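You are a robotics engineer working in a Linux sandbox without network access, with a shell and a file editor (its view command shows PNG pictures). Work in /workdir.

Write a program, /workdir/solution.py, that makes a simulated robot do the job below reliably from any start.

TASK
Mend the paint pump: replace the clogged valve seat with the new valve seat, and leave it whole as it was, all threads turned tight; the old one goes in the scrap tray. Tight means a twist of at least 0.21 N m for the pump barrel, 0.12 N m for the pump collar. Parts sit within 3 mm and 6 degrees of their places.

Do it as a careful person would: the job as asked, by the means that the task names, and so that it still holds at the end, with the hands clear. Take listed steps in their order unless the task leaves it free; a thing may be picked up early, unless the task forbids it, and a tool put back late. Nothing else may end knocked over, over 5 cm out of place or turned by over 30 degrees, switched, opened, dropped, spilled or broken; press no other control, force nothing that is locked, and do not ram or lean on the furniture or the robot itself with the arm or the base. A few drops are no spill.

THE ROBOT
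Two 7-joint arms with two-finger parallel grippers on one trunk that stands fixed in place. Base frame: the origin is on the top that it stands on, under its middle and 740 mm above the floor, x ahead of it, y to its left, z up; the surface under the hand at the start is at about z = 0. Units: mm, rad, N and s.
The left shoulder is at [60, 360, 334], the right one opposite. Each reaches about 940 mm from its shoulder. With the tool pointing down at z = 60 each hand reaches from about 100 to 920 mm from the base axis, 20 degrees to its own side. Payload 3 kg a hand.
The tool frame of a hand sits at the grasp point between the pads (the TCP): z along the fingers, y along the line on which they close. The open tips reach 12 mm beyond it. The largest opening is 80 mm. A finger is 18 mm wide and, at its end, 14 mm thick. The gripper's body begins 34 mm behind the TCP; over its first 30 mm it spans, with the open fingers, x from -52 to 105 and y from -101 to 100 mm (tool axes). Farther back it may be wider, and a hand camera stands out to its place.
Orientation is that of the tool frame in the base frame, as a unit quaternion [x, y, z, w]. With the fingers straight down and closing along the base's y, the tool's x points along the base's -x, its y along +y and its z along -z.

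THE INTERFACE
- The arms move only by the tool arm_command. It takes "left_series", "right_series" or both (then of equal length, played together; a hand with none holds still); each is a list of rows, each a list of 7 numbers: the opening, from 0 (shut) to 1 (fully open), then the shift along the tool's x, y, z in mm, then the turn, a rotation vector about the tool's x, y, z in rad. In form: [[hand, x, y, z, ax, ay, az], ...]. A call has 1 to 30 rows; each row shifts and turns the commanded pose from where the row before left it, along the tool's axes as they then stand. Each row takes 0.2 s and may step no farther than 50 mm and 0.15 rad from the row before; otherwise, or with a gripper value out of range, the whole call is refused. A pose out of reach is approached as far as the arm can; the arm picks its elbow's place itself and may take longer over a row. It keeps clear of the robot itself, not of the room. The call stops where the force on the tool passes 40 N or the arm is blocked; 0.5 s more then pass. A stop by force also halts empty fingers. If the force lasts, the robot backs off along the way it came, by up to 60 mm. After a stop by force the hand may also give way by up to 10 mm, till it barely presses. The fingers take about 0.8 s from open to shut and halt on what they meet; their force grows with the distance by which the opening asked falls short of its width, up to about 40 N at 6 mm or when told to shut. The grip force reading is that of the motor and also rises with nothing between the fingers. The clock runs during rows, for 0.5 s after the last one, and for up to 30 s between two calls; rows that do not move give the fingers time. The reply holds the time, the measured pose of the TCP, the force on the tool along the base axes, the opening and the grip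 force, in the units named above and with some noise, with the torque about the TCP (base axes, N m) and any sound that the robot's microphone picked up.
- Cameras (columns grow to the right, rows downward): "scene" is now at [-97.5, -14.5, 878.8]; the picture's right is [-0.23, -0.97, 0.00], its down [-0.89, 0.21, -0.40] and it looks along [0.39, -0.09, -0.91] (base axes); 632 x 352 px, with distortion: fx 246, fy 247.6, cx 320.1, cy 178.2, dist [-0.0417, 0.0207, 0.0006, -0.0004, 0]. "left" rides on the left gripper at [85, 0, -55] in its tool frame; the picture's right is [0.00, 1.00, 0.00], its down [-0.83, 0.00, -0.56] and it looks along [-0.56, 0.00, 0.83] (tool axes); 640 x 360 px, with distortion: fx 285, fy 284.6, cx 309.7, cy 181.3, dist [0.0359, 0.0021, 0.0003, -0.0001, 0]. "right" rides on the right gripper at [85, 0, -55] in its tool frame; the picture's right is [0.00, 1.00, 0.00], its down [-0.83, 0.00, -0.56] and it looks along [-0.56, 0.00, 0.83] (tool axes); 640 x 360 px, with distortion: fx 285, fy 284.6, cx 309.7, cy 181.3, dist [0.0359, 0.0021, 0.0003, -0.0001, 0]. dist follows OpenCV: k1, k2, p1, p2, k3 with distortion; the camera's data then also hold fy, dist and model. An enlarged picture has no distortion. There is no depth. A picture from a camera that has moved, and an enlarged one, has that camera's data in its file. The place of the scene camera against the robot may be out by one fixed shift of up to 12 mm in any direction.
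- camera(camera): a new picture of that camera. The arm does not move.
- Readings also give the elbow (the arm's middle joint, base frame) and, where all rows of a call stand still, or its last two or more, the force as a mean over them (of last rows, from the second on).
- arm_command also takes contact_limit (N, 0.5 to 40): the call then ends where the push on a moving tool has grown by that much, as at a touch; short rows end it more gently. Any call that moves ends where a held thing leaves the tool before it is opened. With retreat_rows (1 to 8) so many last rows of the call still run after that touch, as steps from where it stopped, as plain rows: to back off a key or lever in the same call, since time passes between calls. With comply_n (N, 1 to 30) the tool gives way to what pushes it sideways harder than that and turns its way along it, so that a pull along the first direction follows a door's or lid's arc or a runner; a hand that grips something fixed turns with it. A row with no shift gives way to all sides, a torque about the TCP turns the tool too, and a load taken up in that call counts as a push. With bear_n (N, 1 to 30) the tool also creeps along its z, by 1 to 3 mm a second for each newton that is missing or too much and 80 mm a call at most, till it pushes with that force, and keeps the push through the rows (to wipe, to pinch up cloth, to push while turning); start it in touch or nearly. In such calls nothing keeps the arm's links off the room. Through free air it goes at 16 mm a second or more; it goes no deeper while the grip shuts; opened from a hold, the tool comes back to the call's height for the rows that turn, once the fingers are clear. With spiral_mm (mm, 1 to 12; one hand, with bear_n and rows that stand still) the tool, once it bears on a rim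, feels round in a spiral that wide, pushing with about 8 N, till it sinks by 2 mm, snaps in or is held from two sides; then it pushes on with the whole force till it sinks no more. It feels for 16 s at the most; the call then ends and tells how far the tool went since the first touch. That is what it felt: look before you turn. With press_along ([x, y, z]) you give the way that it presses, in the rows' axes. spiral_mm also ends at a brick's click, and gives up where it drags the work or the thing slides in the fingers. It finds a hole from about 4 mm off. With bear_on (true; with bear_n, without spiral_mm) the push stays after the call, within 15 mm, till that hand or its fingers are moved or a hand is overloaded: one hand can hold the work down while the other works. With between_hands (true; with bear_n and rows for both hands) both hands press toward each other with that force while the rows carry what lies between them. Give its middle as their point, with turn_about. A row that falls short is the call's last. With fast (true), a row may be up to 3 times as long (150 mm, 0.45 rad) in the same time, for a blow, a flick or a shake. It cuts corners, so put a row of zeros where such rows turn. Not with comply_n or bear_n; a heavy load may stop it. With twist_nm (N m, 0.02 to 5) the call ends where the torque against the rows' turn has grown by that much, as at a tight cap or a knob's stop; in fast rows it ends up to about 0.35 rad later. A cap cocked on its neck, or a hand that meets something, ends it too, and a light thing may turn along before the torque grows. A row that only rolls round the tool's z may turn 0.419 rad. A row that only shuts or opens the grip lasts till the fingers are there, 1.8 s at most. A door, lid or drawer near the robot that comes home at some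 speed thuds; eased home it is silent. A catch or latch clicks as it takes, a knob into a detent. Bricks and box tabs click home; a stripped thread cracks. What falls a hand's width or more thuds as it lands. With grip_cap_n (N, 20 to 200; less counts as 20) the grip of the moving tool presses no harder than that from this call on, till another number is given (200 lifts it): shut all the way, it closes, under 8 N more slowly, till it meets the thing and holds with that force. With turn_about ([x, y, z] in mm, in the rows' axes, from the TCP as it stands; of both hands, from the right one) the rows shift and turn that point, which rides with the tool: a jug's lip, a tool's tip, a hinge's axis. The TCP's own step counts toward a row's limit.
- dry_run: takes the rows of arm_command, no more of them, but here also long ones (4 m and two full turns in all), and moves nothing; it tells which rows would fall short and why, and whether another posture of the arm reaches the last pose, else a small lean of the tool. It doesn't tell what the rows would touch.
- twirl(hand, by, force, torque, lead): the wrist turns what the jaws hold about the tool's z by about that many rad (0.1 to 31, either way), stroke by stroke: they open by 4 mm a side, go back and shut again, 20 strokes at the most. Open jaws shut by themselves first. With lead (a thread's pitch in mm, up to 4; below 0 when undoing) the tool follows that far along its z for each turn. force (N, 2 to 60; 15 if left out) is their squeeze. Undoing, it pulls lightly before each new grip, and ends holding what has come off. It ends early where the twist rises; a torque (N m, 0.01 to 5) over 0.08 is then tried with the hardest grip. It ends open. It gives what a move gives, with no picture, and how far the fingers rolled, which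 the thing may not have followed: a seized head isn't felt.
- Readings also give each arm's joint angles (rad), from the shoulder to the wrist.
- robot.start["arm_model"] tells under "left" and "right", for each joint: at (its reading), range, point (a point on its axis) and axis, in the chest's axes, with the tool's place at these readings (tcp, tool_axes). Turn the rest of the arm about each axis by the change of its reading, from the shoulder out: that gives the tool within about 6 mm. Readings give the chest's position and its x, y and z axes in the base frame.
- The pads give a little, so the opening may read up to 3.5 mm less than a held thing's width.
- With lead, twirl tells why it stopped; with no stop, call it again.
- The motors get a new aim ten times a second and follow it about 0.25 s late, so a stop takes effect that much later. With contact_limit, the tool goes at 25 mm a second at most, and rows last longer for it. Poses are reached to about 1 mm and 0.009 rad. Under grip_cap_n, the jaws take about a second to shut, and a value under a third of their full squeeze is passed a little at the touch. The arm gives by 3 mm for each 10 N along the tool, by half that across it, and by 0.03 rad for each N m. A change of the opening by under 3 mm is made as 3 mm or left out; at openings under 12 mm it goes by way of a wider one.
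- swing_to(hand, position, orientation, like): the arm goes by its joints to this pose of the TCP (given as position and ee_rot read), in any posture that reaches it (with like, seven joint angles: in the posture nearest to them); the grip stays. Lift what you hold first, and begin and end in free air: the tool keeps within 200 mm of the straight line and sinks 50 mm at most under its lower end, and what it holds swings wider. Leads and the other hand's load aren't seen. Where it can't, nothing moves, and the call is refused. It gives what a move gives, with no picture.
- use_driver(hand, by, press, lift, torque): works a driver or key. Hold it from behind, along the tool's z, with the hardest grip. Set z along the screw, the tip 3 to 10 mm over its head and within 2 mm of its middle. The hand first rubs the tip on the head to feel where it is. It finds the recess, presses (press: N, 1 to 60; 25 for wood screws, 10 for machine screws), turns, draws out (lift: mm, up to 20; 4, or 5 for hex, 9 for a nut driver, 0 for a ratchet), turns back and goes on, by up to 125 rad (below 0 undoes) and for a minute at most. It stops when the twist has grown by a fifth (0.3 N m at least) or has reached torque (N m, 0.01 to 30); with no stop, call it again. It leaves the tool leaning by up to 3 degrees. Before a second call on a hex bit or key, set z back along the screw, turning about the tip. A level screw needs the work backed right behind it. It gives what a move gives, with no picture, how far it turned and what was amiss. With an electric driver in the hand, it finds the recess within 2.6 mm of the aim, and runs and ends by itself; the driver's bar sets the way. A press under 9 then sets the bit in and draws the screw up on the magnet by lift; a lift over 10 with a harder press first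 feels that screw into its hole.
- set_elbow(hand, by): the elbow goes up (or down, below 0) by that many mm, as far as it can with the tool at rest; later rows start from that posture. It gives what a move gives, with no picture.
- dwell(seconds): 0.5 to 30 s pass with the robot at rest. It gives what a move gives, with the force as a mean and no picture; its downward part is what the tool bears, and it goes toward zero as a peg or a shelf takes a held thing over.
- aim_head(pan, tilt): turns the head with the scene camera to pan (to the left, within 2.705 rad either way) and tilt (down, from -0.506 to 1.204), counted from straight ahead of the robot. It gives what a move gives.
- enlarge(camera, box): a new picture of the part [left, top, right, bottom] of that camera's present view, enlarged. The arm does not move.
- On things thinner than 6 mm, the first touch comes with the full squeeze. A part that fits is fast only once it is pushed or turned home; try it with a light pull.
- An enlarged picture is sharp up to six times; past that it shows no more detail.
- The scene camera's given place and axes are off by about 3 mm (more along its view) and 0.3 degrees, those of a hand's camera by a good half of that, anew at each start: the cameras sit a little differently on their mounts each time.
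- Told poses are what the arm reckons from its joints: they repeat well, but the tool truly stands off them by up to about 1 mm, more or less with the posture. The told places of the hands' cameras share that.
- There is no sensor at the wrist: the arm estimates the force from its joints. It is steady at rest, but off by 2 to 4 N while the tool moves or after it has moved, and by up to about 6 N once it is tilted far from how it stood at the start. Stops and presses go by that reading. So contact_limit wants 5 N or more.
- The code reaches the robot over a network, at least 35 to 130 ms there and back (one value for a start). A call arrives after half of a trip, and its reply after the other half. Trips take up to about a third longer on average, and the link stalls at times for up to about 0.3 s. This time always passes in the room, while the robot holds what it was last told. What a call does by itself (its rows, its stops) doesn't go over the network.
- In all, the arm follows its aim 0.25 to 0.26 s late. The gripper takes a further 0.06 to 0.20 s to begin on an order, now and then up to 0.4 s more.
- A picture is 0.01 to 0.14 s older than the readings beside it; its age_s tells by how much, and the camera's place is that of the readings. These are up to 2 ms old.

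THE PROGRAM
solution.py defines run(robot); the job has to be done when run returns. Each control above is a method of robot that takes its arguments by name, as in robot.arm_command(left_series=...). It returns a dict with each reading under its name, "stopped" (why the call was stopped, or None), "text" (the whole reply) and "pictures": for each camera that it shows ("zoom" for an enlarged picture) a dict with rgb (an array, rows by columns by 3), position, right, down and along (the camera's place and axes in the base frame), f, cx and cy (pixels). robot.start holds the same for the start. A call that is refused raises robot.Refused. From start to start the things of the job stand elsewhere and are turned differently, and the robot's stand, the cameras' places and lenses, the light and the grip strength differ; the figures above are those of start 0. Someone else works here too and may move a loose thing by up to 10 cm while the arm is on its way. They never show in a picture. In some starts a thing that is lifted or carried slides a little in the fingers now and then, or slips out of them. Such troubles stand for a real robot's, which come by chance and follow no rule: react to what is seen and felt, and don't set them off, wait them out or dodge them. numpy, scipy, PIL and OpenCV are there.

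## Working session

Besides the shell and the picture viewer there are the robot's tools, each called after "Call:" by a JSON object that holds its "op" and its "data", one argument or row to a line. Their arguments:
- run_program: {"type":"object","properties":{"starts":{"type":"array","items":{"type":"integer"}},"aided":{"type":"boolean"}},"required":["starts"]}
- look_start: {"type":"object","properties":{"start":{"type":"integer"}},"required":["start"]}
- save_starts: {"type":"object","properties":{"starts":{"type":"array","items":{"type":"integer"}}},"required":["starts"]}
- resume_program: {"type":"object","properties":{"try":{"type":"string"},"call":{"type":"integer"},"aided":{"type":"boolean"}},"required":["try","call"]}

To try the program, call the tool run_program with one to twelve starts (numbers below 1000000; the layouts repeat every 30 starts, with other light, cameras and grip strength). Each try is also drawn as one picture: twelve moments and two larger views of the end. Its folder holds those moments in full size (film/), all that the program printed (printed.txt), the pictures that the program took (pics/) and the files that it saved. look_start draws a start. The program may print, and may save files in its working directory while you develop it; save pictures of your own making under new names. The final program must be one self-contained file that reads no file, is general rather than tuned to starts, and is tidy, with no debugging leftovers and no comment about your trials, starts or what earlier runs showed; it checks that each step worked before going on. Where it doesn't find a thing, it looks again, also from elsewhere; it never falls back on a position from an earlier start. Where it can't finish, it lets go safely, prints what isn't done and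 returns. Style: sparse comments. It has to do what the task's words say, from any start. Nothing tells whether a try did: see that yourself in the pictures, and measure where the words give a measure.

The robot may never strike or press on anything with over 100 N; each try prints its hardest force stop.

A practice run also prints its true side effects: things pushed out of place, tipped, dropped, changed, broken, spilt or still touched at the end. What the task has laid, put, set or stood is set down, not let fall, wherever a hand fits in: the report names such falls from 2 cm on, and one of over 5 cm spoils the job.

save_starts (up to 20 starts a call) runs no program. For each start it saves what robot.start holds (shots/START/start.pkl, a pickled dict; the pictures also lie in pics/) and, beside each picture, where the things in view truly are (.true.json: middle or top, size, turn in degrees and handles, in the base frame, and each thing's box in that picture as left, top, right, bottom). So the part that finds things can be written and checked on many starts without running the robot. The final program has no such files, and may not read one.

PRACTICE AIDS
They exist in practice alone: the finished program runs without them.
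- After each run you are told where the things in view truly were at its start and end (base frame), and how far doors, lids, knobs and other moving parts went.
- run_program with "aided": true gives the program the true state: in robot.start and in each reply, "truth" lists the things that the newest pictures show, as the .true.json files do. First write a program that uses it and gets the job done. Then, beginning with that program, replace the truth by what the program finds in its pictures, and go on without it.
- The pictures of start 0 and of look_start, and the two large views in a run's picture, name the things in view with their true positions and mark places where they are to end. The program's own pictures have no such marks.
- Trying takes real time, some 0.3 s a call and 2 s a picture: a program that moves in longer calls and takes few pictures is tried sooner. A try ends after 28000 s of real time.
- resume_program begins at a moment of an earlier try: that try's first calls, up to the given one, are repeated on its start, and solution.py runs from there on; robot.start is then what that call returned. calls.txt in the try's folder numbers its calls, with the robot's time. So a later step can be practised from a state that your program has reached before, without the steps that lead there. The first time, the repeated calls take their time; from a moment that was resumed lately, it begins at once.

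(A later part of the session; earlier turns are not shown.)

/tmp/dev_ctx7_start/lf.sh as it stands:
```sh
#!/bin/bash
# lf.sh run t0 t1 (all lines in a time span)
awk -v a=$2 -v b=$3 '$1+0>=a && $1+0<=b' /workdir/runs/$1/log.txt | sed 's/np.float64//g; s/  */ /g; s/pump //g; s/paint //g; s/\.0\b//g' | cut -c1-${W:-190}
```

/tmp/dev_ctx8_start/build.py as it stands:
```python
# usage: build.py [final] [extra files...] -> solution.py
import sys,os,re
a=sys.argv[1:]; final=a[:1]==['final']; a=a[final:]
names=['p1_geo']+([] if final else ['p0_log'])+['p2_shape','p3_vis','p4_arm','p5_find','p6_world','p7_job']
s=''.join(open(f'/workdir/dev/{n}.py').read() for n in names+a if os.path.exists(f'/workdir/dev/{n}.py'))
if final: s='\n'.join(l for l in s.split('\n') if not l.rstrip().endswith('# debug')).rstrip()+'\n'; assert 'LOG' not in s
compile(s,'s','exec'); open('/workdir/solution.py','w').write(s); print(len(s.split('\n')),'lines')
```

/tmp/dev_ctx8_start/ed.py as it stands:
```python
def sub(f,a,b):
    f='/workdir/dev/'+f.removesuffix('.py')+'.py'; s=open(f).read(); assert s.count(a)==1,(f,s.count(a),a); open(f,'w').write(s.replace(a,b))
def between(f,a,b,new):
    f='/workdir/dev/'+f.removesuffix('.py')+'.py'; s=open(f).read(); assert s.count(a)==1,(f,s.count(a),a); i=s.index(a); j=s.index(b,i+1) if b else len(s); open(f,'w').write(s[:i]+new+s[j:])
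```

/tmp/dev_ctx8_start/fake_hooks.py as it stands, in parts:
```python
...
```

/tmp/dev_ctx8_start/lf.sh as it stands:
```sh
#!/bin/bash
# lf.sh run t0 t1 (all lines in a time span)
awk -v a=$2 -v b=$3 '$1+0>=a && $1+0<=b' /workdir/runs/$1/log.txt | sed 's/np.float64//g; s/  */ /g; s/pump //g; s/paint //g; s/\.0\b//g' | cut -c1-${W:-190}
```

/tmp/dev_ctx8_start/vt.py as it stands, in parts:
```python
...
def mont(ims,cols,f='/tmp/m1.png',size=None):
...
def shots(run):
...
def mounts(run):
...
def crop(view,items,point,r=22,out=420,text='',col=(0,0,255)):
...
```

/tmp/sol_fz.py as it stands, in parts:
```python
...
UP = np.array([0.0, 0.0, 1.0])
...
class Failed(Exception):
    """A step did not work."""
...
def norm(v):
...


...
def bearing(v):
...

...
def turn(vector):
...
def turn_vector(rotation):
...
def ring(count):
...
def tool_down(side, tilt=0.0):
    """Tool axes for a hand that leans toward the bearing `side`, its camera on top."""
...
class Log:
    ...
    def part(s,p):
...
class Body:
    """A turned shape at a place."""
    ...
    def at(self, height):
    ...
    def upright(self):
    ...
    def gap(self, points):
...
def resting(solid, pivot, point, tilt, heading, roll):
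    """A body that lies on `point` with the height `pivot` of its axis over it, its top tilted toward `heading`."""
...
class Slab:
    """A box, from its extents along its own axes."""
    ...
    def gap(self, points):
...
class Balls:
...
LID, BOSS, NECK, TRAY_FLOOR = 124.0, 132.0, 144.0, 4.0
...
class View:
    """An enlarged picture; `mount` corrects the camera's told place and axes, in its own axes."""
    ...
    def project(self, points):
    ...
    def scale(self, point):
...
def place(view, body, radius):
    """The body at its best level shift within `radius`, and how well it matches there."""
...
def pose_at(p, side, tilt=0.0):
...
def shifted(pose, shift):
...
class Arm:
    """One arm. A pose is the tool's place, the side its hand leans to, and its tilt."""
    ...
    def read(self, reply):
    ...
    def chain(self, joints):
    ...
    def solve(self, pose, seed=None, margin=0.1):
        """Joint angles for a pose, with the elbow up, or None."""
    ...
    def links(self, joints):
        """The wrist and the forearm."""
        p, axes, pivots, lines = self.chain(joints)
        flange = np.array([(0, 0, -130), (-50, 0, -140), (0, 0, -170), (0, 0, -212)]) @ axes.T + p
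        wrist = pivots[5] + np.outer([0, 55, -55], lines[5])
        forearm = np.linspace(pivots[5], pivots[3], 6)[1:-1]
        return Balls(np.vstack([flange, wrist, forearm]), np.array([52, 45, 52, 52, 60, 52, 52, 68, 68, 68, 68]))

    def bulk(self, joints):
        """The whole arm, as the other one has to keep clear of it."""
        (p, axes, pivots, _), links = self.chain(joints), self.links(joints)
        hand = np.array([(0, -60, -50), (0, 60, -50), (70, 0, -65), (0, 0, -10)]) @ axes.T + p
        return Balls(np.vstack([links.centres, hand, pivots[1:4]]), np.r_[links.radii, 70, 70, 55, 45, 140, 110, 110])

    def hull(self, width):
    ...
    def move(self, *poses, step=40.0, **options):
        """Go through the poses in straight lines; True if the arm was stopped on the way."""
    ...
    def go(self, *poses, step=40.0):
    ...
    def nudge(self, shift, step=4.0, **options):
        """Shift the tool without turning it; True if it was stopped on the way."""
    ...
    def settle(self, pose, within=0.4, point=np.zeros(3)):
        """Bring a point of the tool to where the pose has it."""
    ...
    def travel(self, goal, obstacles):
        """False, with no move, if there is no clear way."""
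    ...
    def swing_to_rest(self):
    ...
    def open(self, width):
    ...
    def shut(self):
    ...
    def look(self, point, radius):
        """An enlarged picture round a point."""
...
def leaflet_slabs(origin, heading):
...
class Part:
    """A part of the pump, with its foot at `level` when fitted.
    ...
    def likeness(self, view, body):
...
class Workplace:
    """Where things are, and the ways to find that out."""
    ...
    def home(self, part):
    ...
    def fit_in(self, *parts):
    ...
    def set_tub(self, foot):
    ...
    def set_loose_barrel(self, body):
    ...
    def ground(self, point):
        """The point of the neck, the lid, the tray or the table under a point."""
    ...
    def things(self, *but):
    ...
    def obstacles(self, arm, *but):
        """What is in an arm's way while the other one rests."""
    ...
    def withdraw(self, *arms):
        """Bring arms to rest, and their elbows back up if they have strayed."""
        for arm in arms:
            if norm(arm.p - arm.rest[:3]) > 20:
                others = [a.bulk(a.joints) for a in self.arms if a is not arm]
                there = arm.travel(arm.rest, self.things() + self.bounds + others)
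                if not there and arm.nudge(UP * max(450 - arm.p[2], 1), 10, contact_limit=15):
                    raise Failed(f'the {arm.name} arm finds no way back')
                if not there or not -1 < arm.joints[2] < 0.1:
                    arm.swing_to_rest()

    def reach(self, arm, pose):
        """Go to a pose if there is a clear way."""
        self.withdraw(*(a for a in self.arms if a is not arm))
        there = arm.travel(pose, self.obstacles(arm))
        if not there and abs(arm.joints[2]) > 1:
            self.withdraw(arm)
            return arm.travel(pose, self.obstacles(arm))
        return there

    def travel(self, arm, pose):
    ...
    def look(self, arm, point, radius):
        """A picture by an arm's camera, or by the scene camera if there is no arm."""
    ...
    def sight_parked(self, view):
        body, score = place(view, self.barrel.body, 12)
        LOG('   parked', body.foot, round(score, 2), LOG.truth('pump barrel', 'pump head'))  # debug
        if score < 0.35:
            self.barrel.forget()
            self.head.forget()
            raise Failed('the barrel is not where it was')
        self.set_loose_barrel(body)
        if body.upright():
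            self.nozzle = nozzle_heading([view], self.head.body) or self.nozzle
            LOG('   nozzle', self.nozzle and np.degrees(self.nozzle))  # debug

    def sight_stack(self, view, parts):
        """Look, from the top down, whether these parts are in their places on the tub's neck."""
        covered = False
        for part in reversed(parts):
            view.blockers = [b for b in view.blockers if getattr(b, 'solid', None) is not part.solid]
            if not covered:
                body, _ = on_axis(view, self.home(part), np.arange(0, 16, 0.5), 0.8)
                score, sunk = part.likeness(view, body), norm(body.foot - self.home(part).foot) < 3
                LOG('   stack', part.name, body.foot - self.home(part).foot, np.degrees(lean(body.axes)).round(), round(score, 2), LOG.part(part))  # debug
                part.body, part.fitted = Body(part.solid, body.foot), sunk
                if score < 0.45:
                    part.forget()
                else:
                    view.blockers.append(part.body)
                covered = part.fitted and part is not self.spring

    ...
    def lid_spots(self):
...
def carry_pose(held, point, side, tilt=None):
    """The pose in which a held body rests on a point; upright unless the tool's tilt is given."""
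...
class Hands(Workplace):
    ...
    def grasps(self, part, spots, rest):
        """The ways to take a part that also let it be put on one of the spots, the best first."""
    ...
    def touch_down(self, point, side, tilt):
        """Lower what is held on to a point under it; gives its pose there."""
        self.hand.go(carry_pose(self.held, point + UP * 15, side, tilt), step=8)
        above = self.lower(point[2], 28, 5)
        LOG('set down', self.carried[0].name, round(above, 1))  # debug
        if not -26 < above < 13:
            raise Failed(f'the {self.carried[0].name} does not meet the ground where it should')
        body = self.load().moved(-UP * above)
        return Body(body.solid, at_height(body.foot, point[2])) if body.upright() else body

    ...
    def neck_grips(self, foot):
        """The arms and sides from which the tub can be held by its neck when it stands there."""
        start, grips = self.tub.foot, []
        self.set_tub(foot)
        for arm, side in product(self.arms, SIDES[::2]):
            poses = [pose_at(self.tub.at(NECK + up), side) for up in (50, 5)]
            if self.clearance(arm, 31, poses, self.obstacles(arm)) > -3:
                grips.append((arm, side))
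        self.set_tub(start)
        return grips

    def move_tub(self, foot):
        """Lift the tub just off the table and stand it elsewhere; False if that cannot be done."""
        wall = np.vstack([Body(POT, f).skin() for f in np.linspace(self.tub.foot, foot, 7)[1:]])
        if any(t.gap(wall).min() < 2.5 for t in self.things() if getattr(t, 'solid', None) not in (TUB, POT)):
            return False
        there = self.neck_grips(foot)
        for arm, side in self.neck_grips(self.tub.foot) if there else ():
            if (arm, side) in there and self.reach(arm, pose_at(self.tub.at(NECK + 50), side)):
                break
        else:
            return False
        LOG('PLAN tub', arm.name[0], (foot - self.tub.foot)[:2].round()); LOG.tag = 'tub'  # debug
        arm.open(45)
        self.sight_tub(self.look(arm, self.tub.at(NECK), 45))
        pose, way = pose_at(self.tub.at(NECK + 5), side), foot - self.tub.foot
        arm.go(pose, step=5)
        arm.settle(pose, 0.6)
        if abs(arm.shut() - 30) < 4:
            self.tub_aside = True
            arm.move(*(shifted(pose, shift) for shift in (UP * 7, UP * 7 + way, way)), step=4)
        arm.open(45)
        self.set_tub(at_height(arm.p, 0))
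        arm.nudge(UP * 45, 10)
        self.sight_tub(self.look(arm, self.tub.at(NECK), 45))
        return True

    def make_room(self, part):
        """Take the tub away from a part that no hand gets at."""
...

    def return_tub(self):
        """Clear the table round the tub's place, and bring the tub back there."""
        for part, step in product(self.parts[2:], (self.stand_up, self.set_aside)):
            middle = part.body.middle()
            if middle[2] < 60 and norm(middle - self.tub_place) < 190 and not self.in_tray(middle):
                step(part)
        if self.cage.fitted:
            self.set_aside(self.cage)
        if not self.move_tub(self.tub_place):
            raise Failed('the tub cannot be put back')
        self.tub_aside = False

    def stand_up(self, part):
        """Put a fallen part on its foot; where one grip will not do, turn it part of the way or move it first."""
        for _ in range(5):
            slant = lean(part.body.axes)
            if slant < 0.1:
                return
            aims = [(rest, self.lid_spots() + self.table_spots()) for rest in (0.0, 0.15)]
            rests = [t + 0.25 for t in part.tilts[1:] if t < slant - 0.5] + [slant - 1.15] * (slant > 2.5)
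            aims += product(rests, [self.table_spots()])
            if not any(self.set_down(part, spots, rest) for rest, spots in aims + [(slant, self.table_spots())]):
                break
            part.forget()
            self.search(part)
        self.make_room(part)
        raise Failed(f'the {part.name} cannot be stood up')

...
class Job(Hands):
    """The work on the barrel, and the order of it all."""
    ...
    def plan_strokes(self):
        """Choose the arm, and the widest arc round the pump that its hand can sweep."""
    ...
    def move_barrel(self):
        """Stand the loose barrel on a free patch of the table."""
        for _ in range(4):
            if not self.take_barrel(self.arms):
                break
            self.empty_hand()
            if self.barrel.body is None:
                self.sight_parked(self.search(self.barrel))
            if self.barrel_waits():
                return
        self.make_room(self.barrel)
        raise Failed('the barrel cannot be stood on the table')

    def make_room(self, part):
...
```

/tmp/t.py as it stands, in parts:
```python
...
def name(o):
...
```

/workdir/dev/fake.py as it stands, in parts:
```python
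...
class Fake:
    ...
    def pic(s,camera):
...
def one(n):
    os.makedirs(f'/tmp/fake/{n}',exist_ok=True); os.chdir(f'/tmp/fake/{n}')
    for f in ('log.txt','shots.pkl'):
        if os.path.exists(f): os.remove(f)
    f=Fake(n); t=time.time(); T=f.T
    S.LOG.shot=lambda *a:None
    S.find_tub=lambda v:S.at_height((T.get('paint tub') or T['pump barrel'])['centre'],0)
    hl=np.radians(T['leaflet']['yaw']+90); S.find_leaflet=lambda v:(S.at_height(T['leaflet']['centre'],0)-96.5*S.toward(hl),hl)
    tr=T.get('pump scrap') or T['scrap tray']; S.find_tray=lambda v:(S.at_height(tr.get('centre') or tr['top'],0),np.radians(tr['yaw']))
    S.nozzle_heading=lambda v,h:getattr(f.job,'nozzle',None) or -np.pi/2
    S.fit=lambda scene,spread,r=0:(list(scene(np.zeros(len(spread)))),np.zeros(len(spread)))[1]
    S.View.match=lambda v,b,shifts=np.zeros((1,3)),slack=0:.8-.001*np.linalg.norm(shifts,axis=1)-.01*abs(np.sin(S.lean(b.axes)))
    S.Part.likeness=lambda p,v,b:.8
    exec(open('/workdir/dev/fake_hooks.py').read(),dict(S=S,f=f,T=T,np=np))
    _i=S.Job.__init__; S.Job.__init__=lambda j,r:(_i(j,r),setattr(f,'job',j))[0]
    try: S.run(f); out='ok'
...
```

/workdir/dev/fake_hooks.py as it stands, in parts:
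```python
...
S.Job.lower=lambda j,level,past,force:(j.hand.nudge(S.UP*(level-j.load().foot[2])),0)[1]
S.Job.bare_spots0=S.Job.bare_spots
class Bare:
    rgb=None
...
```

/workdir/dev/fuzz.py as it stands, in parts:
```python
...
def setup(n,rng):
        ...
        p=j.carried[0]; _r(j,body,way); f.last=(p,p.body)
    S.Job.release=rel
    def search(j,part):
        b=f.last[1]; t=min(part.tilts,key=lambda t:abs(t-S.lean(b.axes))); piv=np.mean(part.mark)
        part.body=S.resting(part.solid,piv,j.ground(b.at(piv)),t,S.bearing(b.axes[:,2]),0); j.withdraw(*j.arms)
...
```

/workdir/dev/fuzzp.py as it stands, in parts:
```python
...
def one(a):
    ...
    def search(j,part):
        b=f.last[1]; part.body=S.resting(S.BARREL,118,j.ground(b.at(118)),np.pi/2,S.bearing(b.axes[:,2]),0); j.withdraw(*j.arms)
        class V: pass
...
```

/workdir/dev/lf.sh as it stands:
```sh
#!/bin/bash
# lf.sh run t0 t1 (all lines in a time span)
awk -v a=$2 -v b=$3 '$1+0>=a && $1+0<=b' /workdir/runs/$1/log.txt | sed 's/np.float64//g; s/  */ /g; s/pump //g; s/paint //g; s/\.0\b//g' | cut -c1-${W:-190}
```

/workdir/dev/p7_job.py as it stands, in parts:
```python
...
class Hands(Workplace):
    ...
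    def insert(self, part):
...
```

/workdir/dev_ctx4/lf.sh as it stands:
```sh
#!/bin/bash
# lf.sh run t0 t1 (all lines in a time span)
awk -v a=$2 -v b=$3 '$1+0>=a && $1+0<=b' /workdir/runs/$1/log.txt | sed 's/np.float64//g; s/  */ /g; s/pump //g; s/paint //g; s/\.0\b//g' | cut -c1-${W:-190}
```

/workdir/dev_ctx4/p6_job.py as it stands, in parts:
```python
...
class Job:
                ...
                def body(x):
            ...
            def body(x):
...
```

```bash
cd /workdir; W=260 dev/lf.sh 040_start70 100 130 | grep -v shot; tail -5 runs/040_start70/calls.txt | cut -c1-200; cat /tmp/fz_lie.out /tmp/fz_swing.out | grep -c " ok\|)ok\|) ok"; grep -h "FAIL\|ERR" /tmp/fz_lie.out /tmp/fz_swing.out | cut -c1-200
```

```text
 117.2 . r n=11 p=[299.2 100.4 330.4] s=[-216.7 28.8] w=80 f=[0.4 0.8 0.8] tz=-0.15 q3=0.47 
 125.6 . r n=27 p=[261.3 249.5 122. ] s=[-50.9 18.3] w=80 f=[0.9 0. 0.4] tz=0.14 q3=0.15 ['the right wrist leant on something, up to 40 N', 'hardest press of base, trunk or arm so far: 38 N', 'stops so far: 1', 'stopped in row 27 (right hand): the arm was bloc
65 117.2 s arm_command
66 118.3 s dwell
67 119.2 s set_elbow
68 119.4 s dry_run
69 125.6 s arm_command
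29
202 L2 [-70. 150.] h-112 ERR File "/tmp/sol_fz.py", line 1312, in find_lost | self.search(part) | File "/workdir/dev/fuzzp.py", line 12, in search | b=f.last[1]; part.body=S.resting(S.BARREL,118,j.gro
203 L3 [-80. 120.] h-137 ERR File "/tmp/sol_fz.py", line 1312, in find_lost | self.search(part) | File "/workdir/dev/fuzzp.py", line 12, in search | b=f.last[1]; part.body=S.resting(S.BARREL,118,j.gro
207 L7 [-106.  138.] h-152 ERR File "/tmp/sol_fz.py", line 1312, in find_lost | self.search(part) | File "/workdir/dev/fuzzp.py", line 12, in search | b=f.last[1]; part.body=S.resting(S.BARREL,118,j.g
211 L11 [154.  11.] h-128 ERR File "/tmp/sol_fz.py", line 1312, in find_lost | self.search(part) | File "/workdir/dev/fuzzp.py", line 12, in search | b=f.last[1]; part.body=S.resting(S.BARREL,118,j.gr
212 L12 [ 82. 113.] h-76 ERR File "/tmp/sol_fz.py", line 1312, in find_lost | self.search(part) | File "/workdir/dev/fuzzp.py", line 12, in search | b=f.last[1]; part.body=S.resting(S.BARREL,118,j.gro
214 L14 [-77. 151.] h-12 ERR File "/tmp/sol_fz.py", line 1312, in find_lost | self.search(part) | File "/workdir/dev/fuzzp.py", line 12, in search | b=f.last[1]; part.body=S.resting(S.BARREL,118,j.gro
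215 L15 [-111.  152.] h120 ERR File "/tmp/sol_fz.py", line 1312, in find_lost | self.search(part) | File "/workdir/dev/fuzzp.py", line 12, in search | b=f.last[1]; part.body=S.resting(S.BARREL,118,j.g
217 L17 [-36. 210.] h-123 ERR File "/tmp/sol_fz.py", line 1312, in find_lost | self.search(part) | File "/workdir/dev/fuzzp.py", line 12, in search | b=f.last[1]; part.body=S.resting(S.BARREL,118,j.gr
218 L18 [-72. 178.] h-130 ERR File "/tmp/sol_fz.py", line 1312, in find_lost | self.search(part) | File "/workdir/dev/fuzzp.py", line 12, in search | b=f.last[1]; part.body=S.resting(S.BARREL,118,j.gr
219 L19 [-58. 127.] h-4 ERR File "/tmp/sol_fz.py", line 1312, in find_lost | self.search(part) | File "/workdir/dev/fuzzp.py", line 12, in search | b=f.last[1]; part.body=S.resting(S.BARREL,118,j.grou
310 L10 ERR File "/tmp/sol_fz.py", line 1356, in carry_pose | tilt = upright_tilt(held) if tilt is None else tilt | File "/tmp/sol_fz.py", line 1351, in upright_tilt | return float(np.arctan2(held.axe
```

View /workdir/runs/040_start70/film.png

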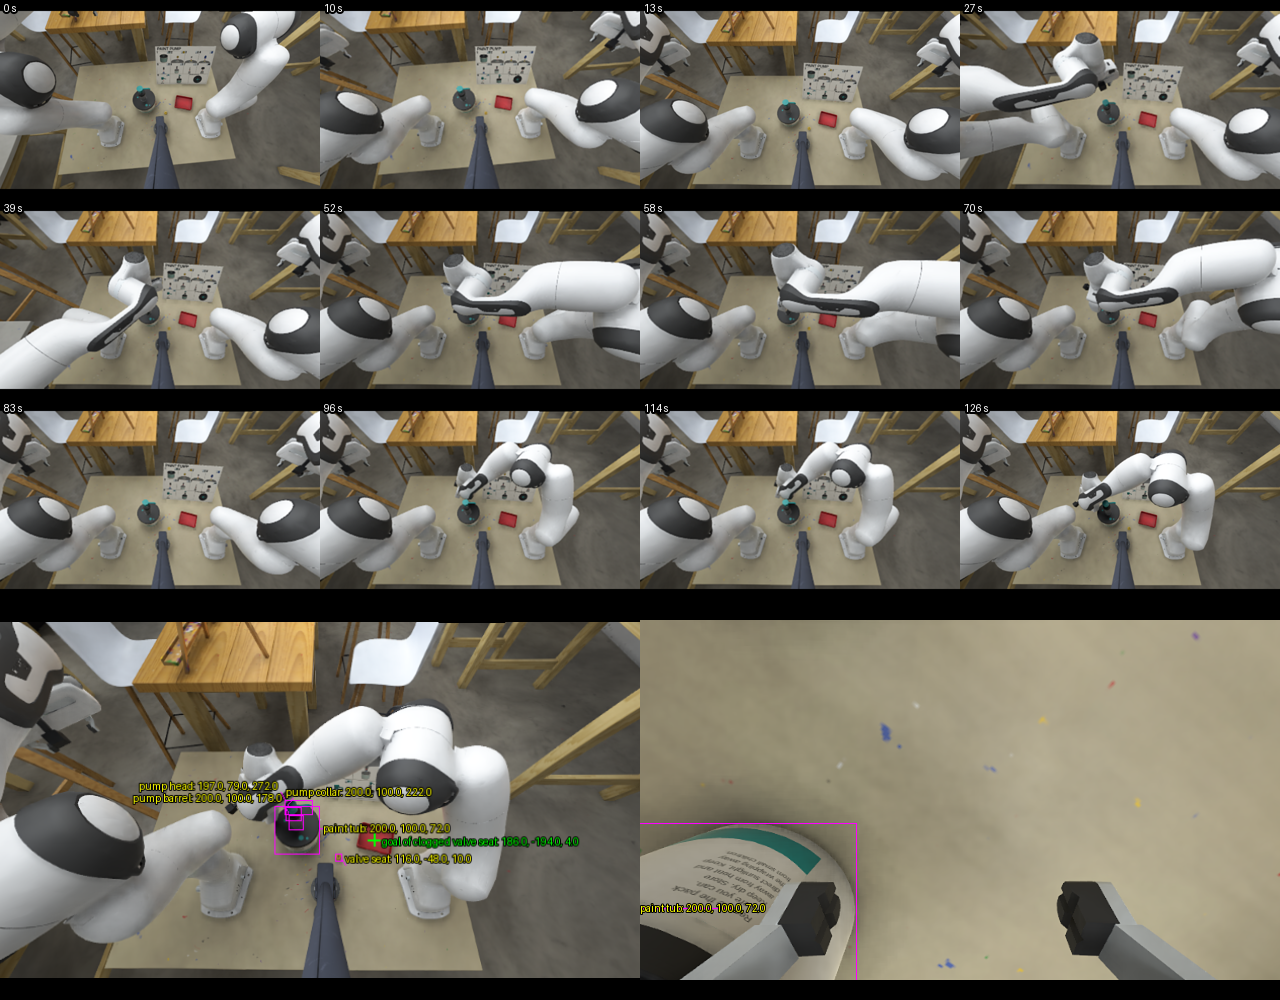

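```bash
cd /workdir; cat > /tmp/a.py <<'E'
import sys; sys.path.insert(0,'/workdir/dev')
from fake import *
from scipy.optimize import least_squares
np.set_printoptions(precision=2,suppress=True)
def pinned(a,pose,q3):
    q0=a.solve(pose,margin=0)
    def r(q):
        p,A,_,_=a.chain(q); return np.r_[(p-pose[:3])/300,S.turn_vector(S.tool_down(*pose[3:])@A.T),q[2]-q3]
    return least_squares(r,q0).x,q0
for n,pose,q3,tub,top in ((9,[410.2,180.1,22,78.3,-17.7],.31,[274,26,0],'poppet'),(9,[414.2,173.7,42,78,-17.9],.42,[274,26,0],'poppet'),(10,[261.3,249.5,124,-50.9,18.3],.15,[200,100,0],'head')):
    f=Fake(n); a=f.A['right']; pose=np.r_[pose[:3],np.radians(pose[3:])]; q,q0=pinned(a,pose,q3); tub=np.array(tub,float)
    obs={'tub':S.Body(S.TUB,tub),'top':S.Body(S.POPPET,tub+[0,0,150]) if top=='poppet' else S.Body(S.HEAD,tub+[0,0,256]),'noz':S.Slab([(0,60),(-5,5),(6,24)],tub+[0,0,256],S.turn(S.UP*-np.pi/2))}
    if n==9:
        del obs['noz']
        for i,s in enumerate(S.leaflet_slabs(np.array([493,-250,0.]),.1)): obs[f'leaf{i}']=s
    print(q,q0)
    for qq in (q,q0):
        L=a.links(qq); print('  ',{k:(round(float((o.gap(L.centres)-L.radii).min())),int((o.gap(L.centres)-L.radii).argmin())) for k,o in obs.items()})
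    print(a.links(q).centres[4:8].round(), a.chain(q)[2][3].round())
E
OMP_NUM_THREADS=1 python3 /tmp/a.py; ls runs/039_start69/film | head -20
```

```text
[ 0.63  0.77  0.31  1.99 -0.4   0.15 -0.16] [ 0.85  0.73  0.15  2.    0.18  0.13 -0.59]
   {'tub': (10, 4), 'top': (1, 5), 'leaf0': (96, 6), 'leaf1': (143, 6), 'leaf2': (109, 6)}
   {'tub': (13, 4), 'top': (9, 4), 'leaf0': (132, 6), 'leaf1': (158, 6), 'leaf2': (152, 6)}
[[367.  40. 193.]
 [316.  59. 195.]
 [419.  21. 190.]
 [348.  -3. 255.]] [ 269. -176.  505.]
[ 0.5   0.75  0.42  2.   -0.59  0.2  -0.02] [ 0.84  0.68  0.15  2.03  0.2   0.15 -0.61]
   {'tub': (28, 5), 'top': (14, 5), 'leaf0': (91, 6), 'leaf1': (159, 6), 'leaf2': (93, 6)}
   {'tub': (31, 4), 'top': (19, 4), 'leaf0': (138, 6), 'leaf1': (173, 6), 'leaf2': (150, 6)}
[[382.  30. 212.]
 [328.  42. 212.]
 [435.  17. 212.]
 [362. -16. 272.]] [ 282. -201.  513.]
[1.08 0.52 0.15 1.97 0.41 0.53 1.75] [1.14 0.51 0.08 1.97 0.46 0.54 1.72]
   {'tub': (88, 1), 'top': (-11, 4), 'noz': (3, 4)}
   {'tub': (89, 1), 'top': (-11, 4), 'noz': (3, 4)}
[[245. 133. 316.]
 [205. 166. 333.]
 [285.  99. 299.]
 [227.  75. 366.]] [ 156. -154.  569.]
00_0s.png
01_35s.png
02_84s.png
03_124s.png
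04_185s.png
05_296s.png
06_412s.png
07_592s.png
08_676s.png
09_779s.png
10_922s.png
11_1016s.png
```

```bash
cd /workdir; cat > /tmp/a.py <<'E'
import sys; sys.path.insert(0,'/workdir/dev')
from fake import *
import cv2
ims=[]
for n in (0,4,9,13):
    f=Fake(n); pic=f.start['pictures']['scene']; v=S.View(pic); k=2
    im=cv2.resize(np.ascontiguousarray(pic['rgb'][...,::-1]),None,fx=k,fy=k,interpolation=cv2.INTER_CUBIC)
    for a in f.A.values():
        L=a.links(a.joints)
        for i,(c,r) in enumerate(zip(L.centres,L.radii)):
            if i<4: continue
            u=v.project(c); x=(u-v.centre)/v.f; r2=x@x; u=v.centre+v.f*x*(1-.0417*r2+.0207*r2*r2)
            cv2.circle(im,tuple((u*k).astype(int).tolist()),int(r*v.scale(c)*k),(0,0,255) if i==5 else (255,0,0) if i==6 else (0,200,0),1)
    ims.append(im[:450])
cv2.imwrite('/tmp/m1.png',cv2.resize(np.vstack([np.hstack(ims[:2]),np.hstack(ims[2:])]),None,fx=.7,fy=.7,interpolation=cv2.INTER_AREA))
E
rm -f /tmp/m1.png; OMP_NUM_THREADS=1 python3 /tmp/a.py
```

```text
(no output)
```

View /tmp/m1.png

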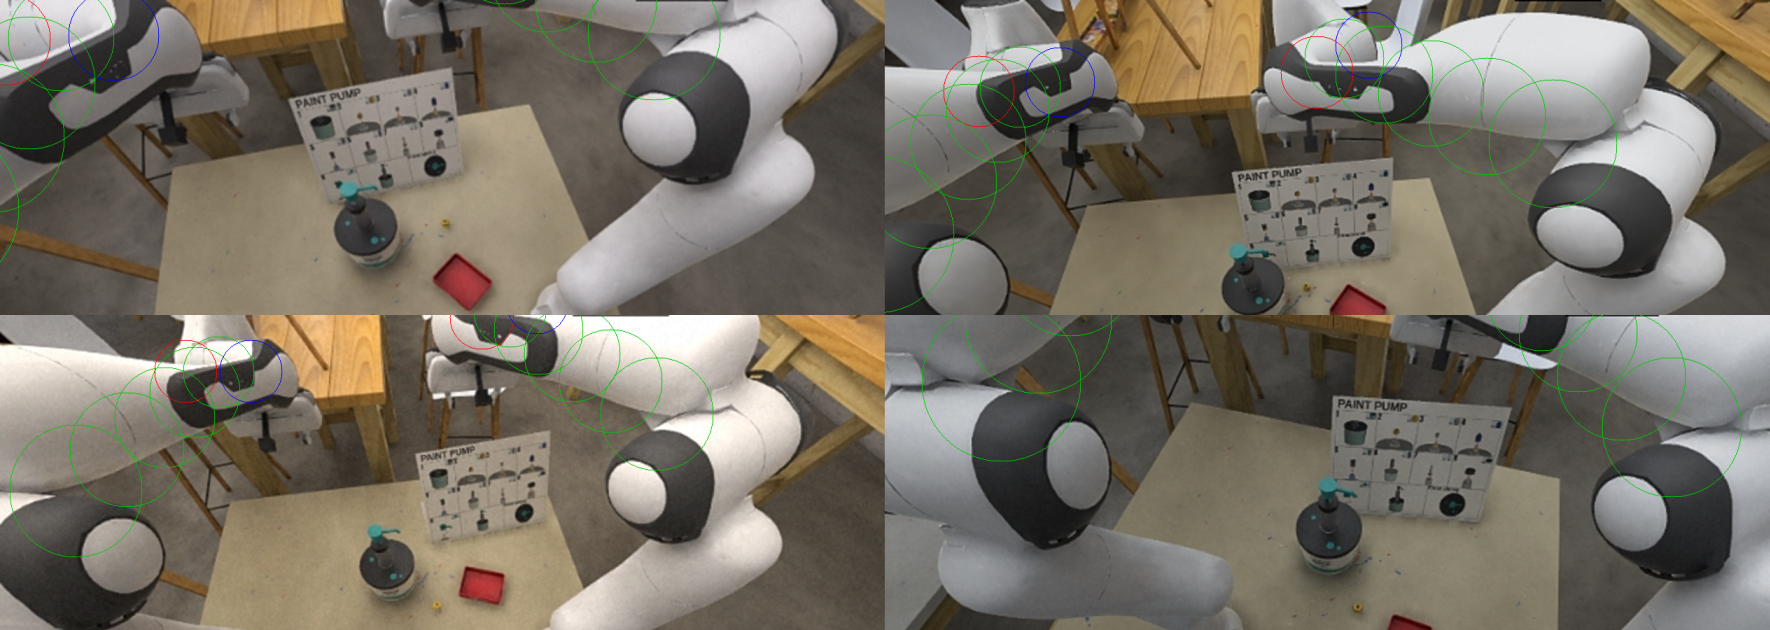

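```bash
cd /workdir; python3 - <<'E'
exec(open('dev/ed.py').read())
between('p4_arm',"        wrist = pivots[5] + np.outer","    def bulk",'''        wrist = pivots[5] + np.outer([0, 80, -55], lines[5])
        forearm = np.linspace(pivots[5], pivots[3], 6)[1:-1]
        return Balls(np.vstack([flange, wrist, forearm, forearm[:2] + 75 * lines[5]]),
                     np.array([52, 45, 52, 52, 60, 53, 52, 68, 68, 68, 68, 48, 48]))

''')
between('p6_world',"                there = arm.travel(arm.rest, self.things()","    def reach",'''                if not arm.travel(arm.rest, self.things() + self.bounds + others):
                    if arm.nudge(UP * max(450 - arm.p[2], 1), 10, contact_limit=15):
                        raise Failed(f'the {arm.name} arm finds no way back')
                    arm.swing_to_rest()
                elif not -1 < arm.joints[2] < 0.1:
                    with suppress(self.robot.Refused):
                        arm.swing_to_rest()

''')
sub('p6_world',"place(view, self.barrel.body, 12)","place(view, self.barrel.body, 24)")
sub('p6_world',"""        if score < 0.35:
            self.barrel.forget()""","""        if score < (0.5 if body.upright() else 0.35):
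            self.barrel.forget()""")
sub('p6_world',"""                score, sunk = part.likeness(view, body), norm(body.foot - self.home(part).foot) < 3
""","""                score, sunk = part.likeness(view, body), norm((body.foot - self.home(part).foot) * [1, 1, 0.65]) < 3
""")
sub('p7_job',"self.hand.go(carry_pose(self.held, point + UP * 15, side, tilt), step=8)","self.hand.move(carry_pose(self.held, point + UP * 15, side, tilt), step=5, contact_limit=9)")
between('p7_job',"        pose, way = pose_at(self.tub.at(NECK + 5), side)","        arm.open(45)\n        self.set_tub(at_height",'''        pose, way = pose_at(self.tub.at(NECK + 2), side), foot - self.tub.foot
        arm.go(pose, step=5)
        arm.settle(pose, 0.6)
        if abs(arm.shut() - 30) < 4:
            self.tub_aside = True
            arm.move(*(shifted(pose, shift) for shift in (UP * 18, UP * 18 + way, way)), step=4)
''')
sub('p7_job',"for up in (50, 5)]","for up in (50, 3)]")
sub('p7_job',"""        self.make_room(part)
        raise Failed(f'the {part.name} cannot be stood up')""","""        self.give_up_on(part, 'stood up')""")
sub('p7_job',"""            self.make_room(part)
            raise Failed(f'the {part.name} cannot be reached')""","""            self.give_up_on(part, 'reached')""")
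sub('p7_job',"""        self.make_room(self.barrel)
        raise Failed('the barrel cannot be stood on the table')""","""        self.give_up_on(self.barrel, 'stood on the table')""")
sub('p7_job',"""    def return_tub(self):""","""    def give_up_on(self, part, deed):
        \"\"\"Prepare another attempt, with more room and a fresh look.\"\"\"
        self.make_room(part)
        part.forget()
        raise Failed(f'the {part.name} cannot be {deed}')

    def return_tub(self):""")
sub('fuzz',"b=f.last[1]; t=min","b=f.seen[part]; t=min")
sub('fuzzp',"b=f.last[1]; part.body=S.resting(S.BARREL,118,j.ground(b.at(118)),np.pi/2,S.bearing(b.axes[:,2]),0); j.withdraw(*j.arms)","b=f.seen[part]; j.set_loose_barrel(b if b.upright() else S.resting(S.BARREL,118,j.ground(b.at(118)),np.pi/2,S.bearing(b.axes[:,2]),0)); j.withdraw(*j.arms)")
sub('fuzz',"    S.Job.release=rel\n","""    S.Job.release=rel; f.seen={}
    def forget(p,_f=S.Part.forget):
        if p.body: f.seen[p]=p.body
        _f(p)
    S.Part.forget=forget
""")
E
python3 dev/build.py; cp solution.py /tmp/sol_fz.py; export SOL=/tmp/sol_fz.py OMP_NUM_THREADS=1; timeout 560 python3 dev/fake.py $(seq 0 19) | grep -v ^Done | cut -c1-200
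```

```text
2190 lines
0 ok calls 238 sim 602 cpu 21 strokes l [ 60 150] parking [350 270 0] [60 65] cag l [60 0 0] pop l [60 0 0] old l [60 0 0] new l [105 0 0] pop l [60 0 0] cag l [60 0 0] barrel l [60 65]
1 ok calls 240 sim 605 cpu 29 strokes l [ 50 150] parking [290 210 0] [50 65] cag l [45 0 0] pop l [45 0 0] old l [30 0 0] new l [165 -26 -26] pop l  cag l  barrel l [50 65]
2 ok calls 240 sim 614 cpu 24 strokes l [ 40 150] parking [260 270 0] [40 65] cag r  pop r  old r  new r [315 41 41] pop r [240 0 0] cag r [225 0 0] barrel l [40 65]
3 ok calls 239 sim 602 cpu 21 strokes l [ 60 150] parking [290 300 0] [60 65] cag l [60 0 0] pop l [60 0 0] old l [60 0 0] new l [135 -9 -9] pop l [60 0 0] cag l [60 0 0] barrel l [60 65]
4 ok calls 537 sim 1047 cpu 37 strokes l [50 30] parking [350 300 0] [50 65] cag r  pop r  old l [345 9 9] new l [240 41 41] pop r  cag r  barrel l [50 65]
5 ok calls 238 sim 603 cpu 20 strokes l [ 60 150] parking [440 240 0] [60 65] cag l [60 0 0] pop l [60 0 0] old l [60 0 0] new l [165 0 0] pop l [195 0 0] cag l [195 0 0] barrel l [60 65]
6 ok calls 243 sim 637 cpu 32 strokes l [ 50 150] parking [410 270 0] [50 65] cag r  pop r  old r [0 9 9] tub r [ 75 -25] LE the new seat cannot be reached ['mend:2091', 'insert:1698', 'fetch:1673', '
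7 ok calls 237 sim 585 cpu 20 strokes l [ 60 150] parking [290 300 0] [60 65] cag l [60 0 0] pop l [60 0 0] old l [60 0 0] new l [45 0 0] pop l [45 0 0] cag l [45 0 0] barrel l [60 65]
8 ok calls 239 sim 608 cpu 20 strokes l [ 60 150] parking [440 240 0] [60 65] cag l [60 0 0] pop l [60 0 0] old l [60 0 0] new r [30 -9 -9] pop r [30 0 0] cag r [30 0 0] barrel l [60 65]
9 ok calls 236 sim 588 cpu 21 strokes l [ 60 150] parking [500 150 0] [60 65] cag l [60 0 0] pop l [60 0 0] old l [60 0 0] new l [15 0 0] pop l [15 0 0] cag l [15 0 0] barrel l [60 65]
Not done: the cage cannot be reached; the old seat is not in the scrap tray; the new seat is not fitted; the pump is not whole; the threads are not known to be tight
10 ok calls 99 sim 344 cpu 30 strokes r [ 50 140] parking [290 300 0] [-40 65] LE the cage cannot be reached ['mend:2086', 'set_aside:1665', 'give_up_on:1634'] strokes r [ 50 140] LE the cage cannot b
11 ok calls 240 sim 607 cpu 21 strokes l [ 50 150] parking [380 240 0] [50 65] cag l [45 0 0] pop l [45 0 0] old l [ 30 -17 -17] new l [135 0 0] pop l [240 0 0] cag l [225 0 0] barrel l [50 65]
12 ok calls 245 sim 635 cpu 20 strokes l [ 50 150] parking [350 300 0] [50 65] cag r  pop r  old l [345 9 9] new l [315 9 9] pop r  cag r  barrel l [50 65]
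13 ok calls 236 sim 582 cpu 18 strokes l [ 60 150] parking [290 300 0] [60 65] cag l [60 0 0] pop l [60 0 0] old l [60 9 9] new l  pop l [15 0 0] cag l [15 0 0] barrel l [60 65]
14 ok calls 358 sim 818 cpu 33 strokes l [50 60] parking [410 270 0] [50 65] cag r  pop r  old l [345 9 9] tub r [ 75 -25] LE the new seat cannot be reached ['mend:2091', 'insert:1698', 'fetch:1673', 
15 ok calls 238 sim 593 cpu 19 strokes l [ 60 150] parking [470 210 0] [60 65] cag l [60 0 0] pop l [60 0 0] old l [60 0 0] new l [45 0 0] pop l [45 0 0] cag l [45 0 0] barrel l [60 65]
16 ok calls 244 sim 640 cpu 22 strokes l [ 40 150] parking [410 120 0] [60 65] cag r  pop r  old l [345 9 9] new r [180 0 0] pop r [240 0 0] cag r [225 0 0] barrel l [60 65]
17 ok calls 241 sim 606 cpu 17 strokes l [ 50 150] parking [350 300 0] [50 65] cag r  pop r  old r [0 9 9] new r [330 0 0] pop r [330 0 0] cag r [330 0 0] barrel l [50 65]
18 ok calls 249 sim 651 cpu 20 strokes l [ 50 150] parking [350 300 0] [50 65] cag r  pop r  old l [345 9 9] new l [ 90 -26 -26] pop r  cag r  barrel l [50 65]
19 ok calls 237 sim 587 cpu 16 strokes l [ 60 150] parking [410 300 0] [60 65] cag l [60 0 0] pop l [60 0 0] old l [60 0 0] new l [30 0 0] pop l [30 0 0] cag l [30 0 0] barrel l [60 65]
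```

```bash
cd /workdir; cat > /tmp/a.py <<'E'
import sys; sys.path.insert(0,'/workdir/dev')
from fuzz import *
import collections
os.makedirs('/tmp/fz',exist_ok=True); os.chdir('/tmp/fz')
for n,what in ((10,'cage'),(6,'new'),(14,'new'),(4,'strokes'),(0,'strokes')):
    f,j=setup(n,np.random.default_rng(0)); C=collections.Counter()
    def gap(a,pose,joints,hull,obstacles):
        L=a.links(joints); pts=np.vstack([hull@S.tool_down(*pose[3:]).T+pose[:3],L.centres]); R=np.r_[np.zeros(len(hull)),L.radii]
        G=np.array([o.gap(pts)-R for o in obstacles]); i,k=np.unravel_index(G.argmin(),G.shape); k-=len(hull); lim=14 if what=='strokes' else 4
        G2=G.copy(); G2[:,-2:]=999; G2[:,len(hull)+5]+=20
        if G.min()<lim and G2.min()>lim:
            o=obstacles[i]; C[(a.name[0],'mast' if o is S.MAST else 'base' if getattr(o,'solid',0) is S.BASE else 'leaf' if o in j.leaflet else 'tub' if o is j.tub else type(o).__name__,int(k))]+=1
        return G.min()
    old=S.Arm.gap; S.Arm.gap=gap
    if what=='cage': j.fit_in(j.old,j.poppet,j.cage,j.spring); print(len(j.grasps(j.cage,j.lid_spots(),0)))
    elif what=='new': print(len(j.grasps(j.new,[(0,j.tub.at(136))],0)))
    else: j.plan_strokes()
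    S.Arm.gap=old; print(n,what,dict(C))
E
SOL=/tmp/sol_fz.py OMP_NUM_THREADS=1 python3 /tmp/a.py
```

```text
0
10 cage {('r', 'mast', 11): 42}Traceback (most recent call last):
  File "/tmp/a.py", line 6, in <module>
    f,j=setup(n,np.random.default_rng(0)); C=collections.Counter()
        ~~~~~^^^^^^^^^^^^^^^^^^^^^^^^^^^^
  File "/workdir/dev/fuzz.py", line 21, in setup
    j.plan_strokes(); foot,_=j.parking(j.wrench); j.barrel.fitted=j.head.fitted=False; j.set_loose_barrel(S.Body(S.BARREL,foot))
                             ~~~~~~~~~^^^^^^^^^^
  File "/tmp/sol_fz.py", line 1853, in parking
    places = product(islice(self.bare_spots(85), 60), sides)
                            ~~~~~~~~~~~~~~~^^^^
  File "<string>", line 13, in bs
  File "<string>", line 13, in bs
  File "<string>", line 13, in bs
  [Previous line repeated 994 more times]
RecursionError: maximum recursion depth exceeded
```

```bash
cd /workdir; python3 - <<'E'
exec(open('dev/ed.py').read())
between('p4_arm',"        return Balls(np.vstack([flange, wrist, forearm, forearm","    def bulk",'''        return Balls(np.vstack([flange, wrist, forearm]), np.array([52, 45, 52, 52, 60, 53, 52, 68, 68, 68, 68]))

''')
sub('fake_hooks',"S.Job.bare_spots0=S.Job.bare_spots\n","S.Job.bare_spots0=S.Workplace.bare_spots\n")
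E
sed -i 's/G2\[:,-2:\]=999; //' /tmp/a.py; python3 dev/build.py; cp solution.py /tmp/sol_fz.py; export SOL=/tmp/sol_fz.py OMP_NUM_THREADS=1; python3 /tmp/a.py; timeout 400 python3 dev/fake.py 4 6 10 14 0 2 | grep -v ^Done | cut -c1-200
```

```text
2189 lines
21
10 cage {}
1
6 new {('r', 'mast', 5): 8}
0
14 new {('r', 'mast', 5): 11}
4 strokes {}
0 strokes {('r', 'Balls', 5): 2}
4 ok calls 452 sim 938 cpu 34 strokes l [60 40] parking [350 300 0] [60 65] cag r  pop r  old l [345 9 9] new l [240 41 41] pop r  cag r  barrel l [60 65]
6 ok calls 242 sim 622 cpu 23 strokes l [ 60 150] parking [410 270 0] [60 65] cag r  pop r  old r [0 9 9] new r [345 -9 -9] pop r [345 0 0] cag r [345 0 0] barrel l [60 65]
10 ok calls 255 sim 677 cpu 32 strokes r [ 50 140] parking [290 300 0] [-40 65] cag r [330 0 0] pop r [330 0 0] old l [240 26 26] new l [285 34 34] pop r [90 0 0] cag r [45 0 0] barrel r [-40 65]
14 ok calls 333 sim 787 cpu 33 strokes l [60 70] parking [410 270 0] [60 65] cag r  pop r  old l [345 9 9] tub r [ 75 -25] LE the new seat cannot be reached ['mend:2090', 'insert:1697', 'fetch:1672', 
0 ok calls 238 sim 602 cpu 19 strokes l [ 80 150] parking [350 270 0] [60 65] cag l [60 0 0] pop l [60 0 0] old l [60 0 0] new l [105 0 0] pop l [60 0 0] cag l [60 0 0] barrel l [60 65]
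2 ok calls 239 sim 615 cpu 22 strokes l [ 50 150] parking [260 270 0] [30 65] cag r  pop r  old r  new r [315 41 41] pop r [120 0 0] cag r [135 0 0] barrel l [30 65]
```

```bash
cd /workdir; grep -h "DRY" runs/*/log.txt | sed 's/.*\] //' | sed 's/[0-9]\+/N/g' | sort | uniq -c | sort -rn | head -8 | cut -c1-250; grep -h "leant" runs/03[4-9]*/log.txt | sed 's/.*\(the [a-z]* [a-z]* leant\).*/\1/' | sort | uniq -c; cat > /tmp/a.py <<'E'
exec(open('/workdir/dev/vt.py').read())
run='035_start44'; S=shots(run); M=mounts(run); ims=[]
for k,s in enumerate(S):
    if s['tag']=='wide':
        v=View(s['pic'],M['scene']); last=v
rings=[np.c_[ring(40)[:,:2]*36,np.full(40,z)] for z in (112,250,400,550)]
ims.append(crop(last,[np.vstack(rings)],np.array([0,0,300.]),200,600))
mont(ims,1)
E
rm -f /tmp/m1.png; python3 /tmp/a.py
```

```text
     12  every row is in reach
      2  right hand would fall short: row N, N, N (row N: the arm would meet the other arm; short by N.N mm and N.N rad; no clear posture reaches the last pose from here)
      1 {'stopped': None, 'right hand would fall short': 'row N, N, N, N (row N: the arm would meet the other arm; short by N.N mm and N.N rad; no clear posture reaches the last pose from here)', 'truth': [{'name': 'leaflet', 'centre': [N.N, -N.N, N.
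      1 rad about the base axes)
      1  right hand would fall short: row N, N, N, N (row N: the arm would meet the other arm; short by N.N mm and N.N rad; no clear posture reaches the last pose from here)
      1  right hand would fall short: row N, N (row N: the arm would meet the other arm; short by N.N mm and N.N rad; no clear posture reaches the last pose from here)
     10 the right forearm leant
```

View /tmp/m1.png

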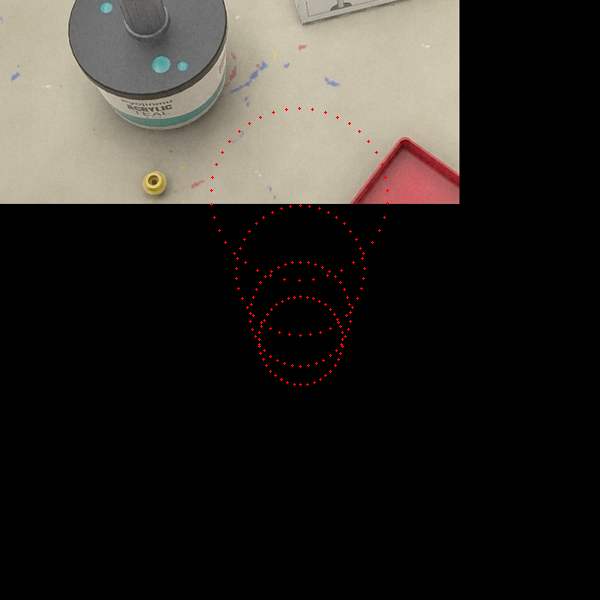

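```bash
cd /workdir; cat > /tmp/a.py <<'E'
exec(open('/workdir/dev/vt.py').read())
run='035_start44'; S=shots(run); M=mounts(run); ims=[]
W=[View(s['pic'],M['scene']) for s in S if s['tag']=='wide' and s['pic']['f']<400]; last=W[-1]
rings=[np.c_[ring(40)[:,:2]*36,np.full(40,z)] for z in (112,250,400,500)]
ims.append(crop(last,[np.vstack(rings)],np.array([0,0,300.]),170,600))
mont(ims,1)
E
rm -f /tmp/m1.png; python3 /tmp/a.py; grep -l "leant" runs/03[4-9]*/log.txt
```

```text
runs/039_start69/log.txt
```

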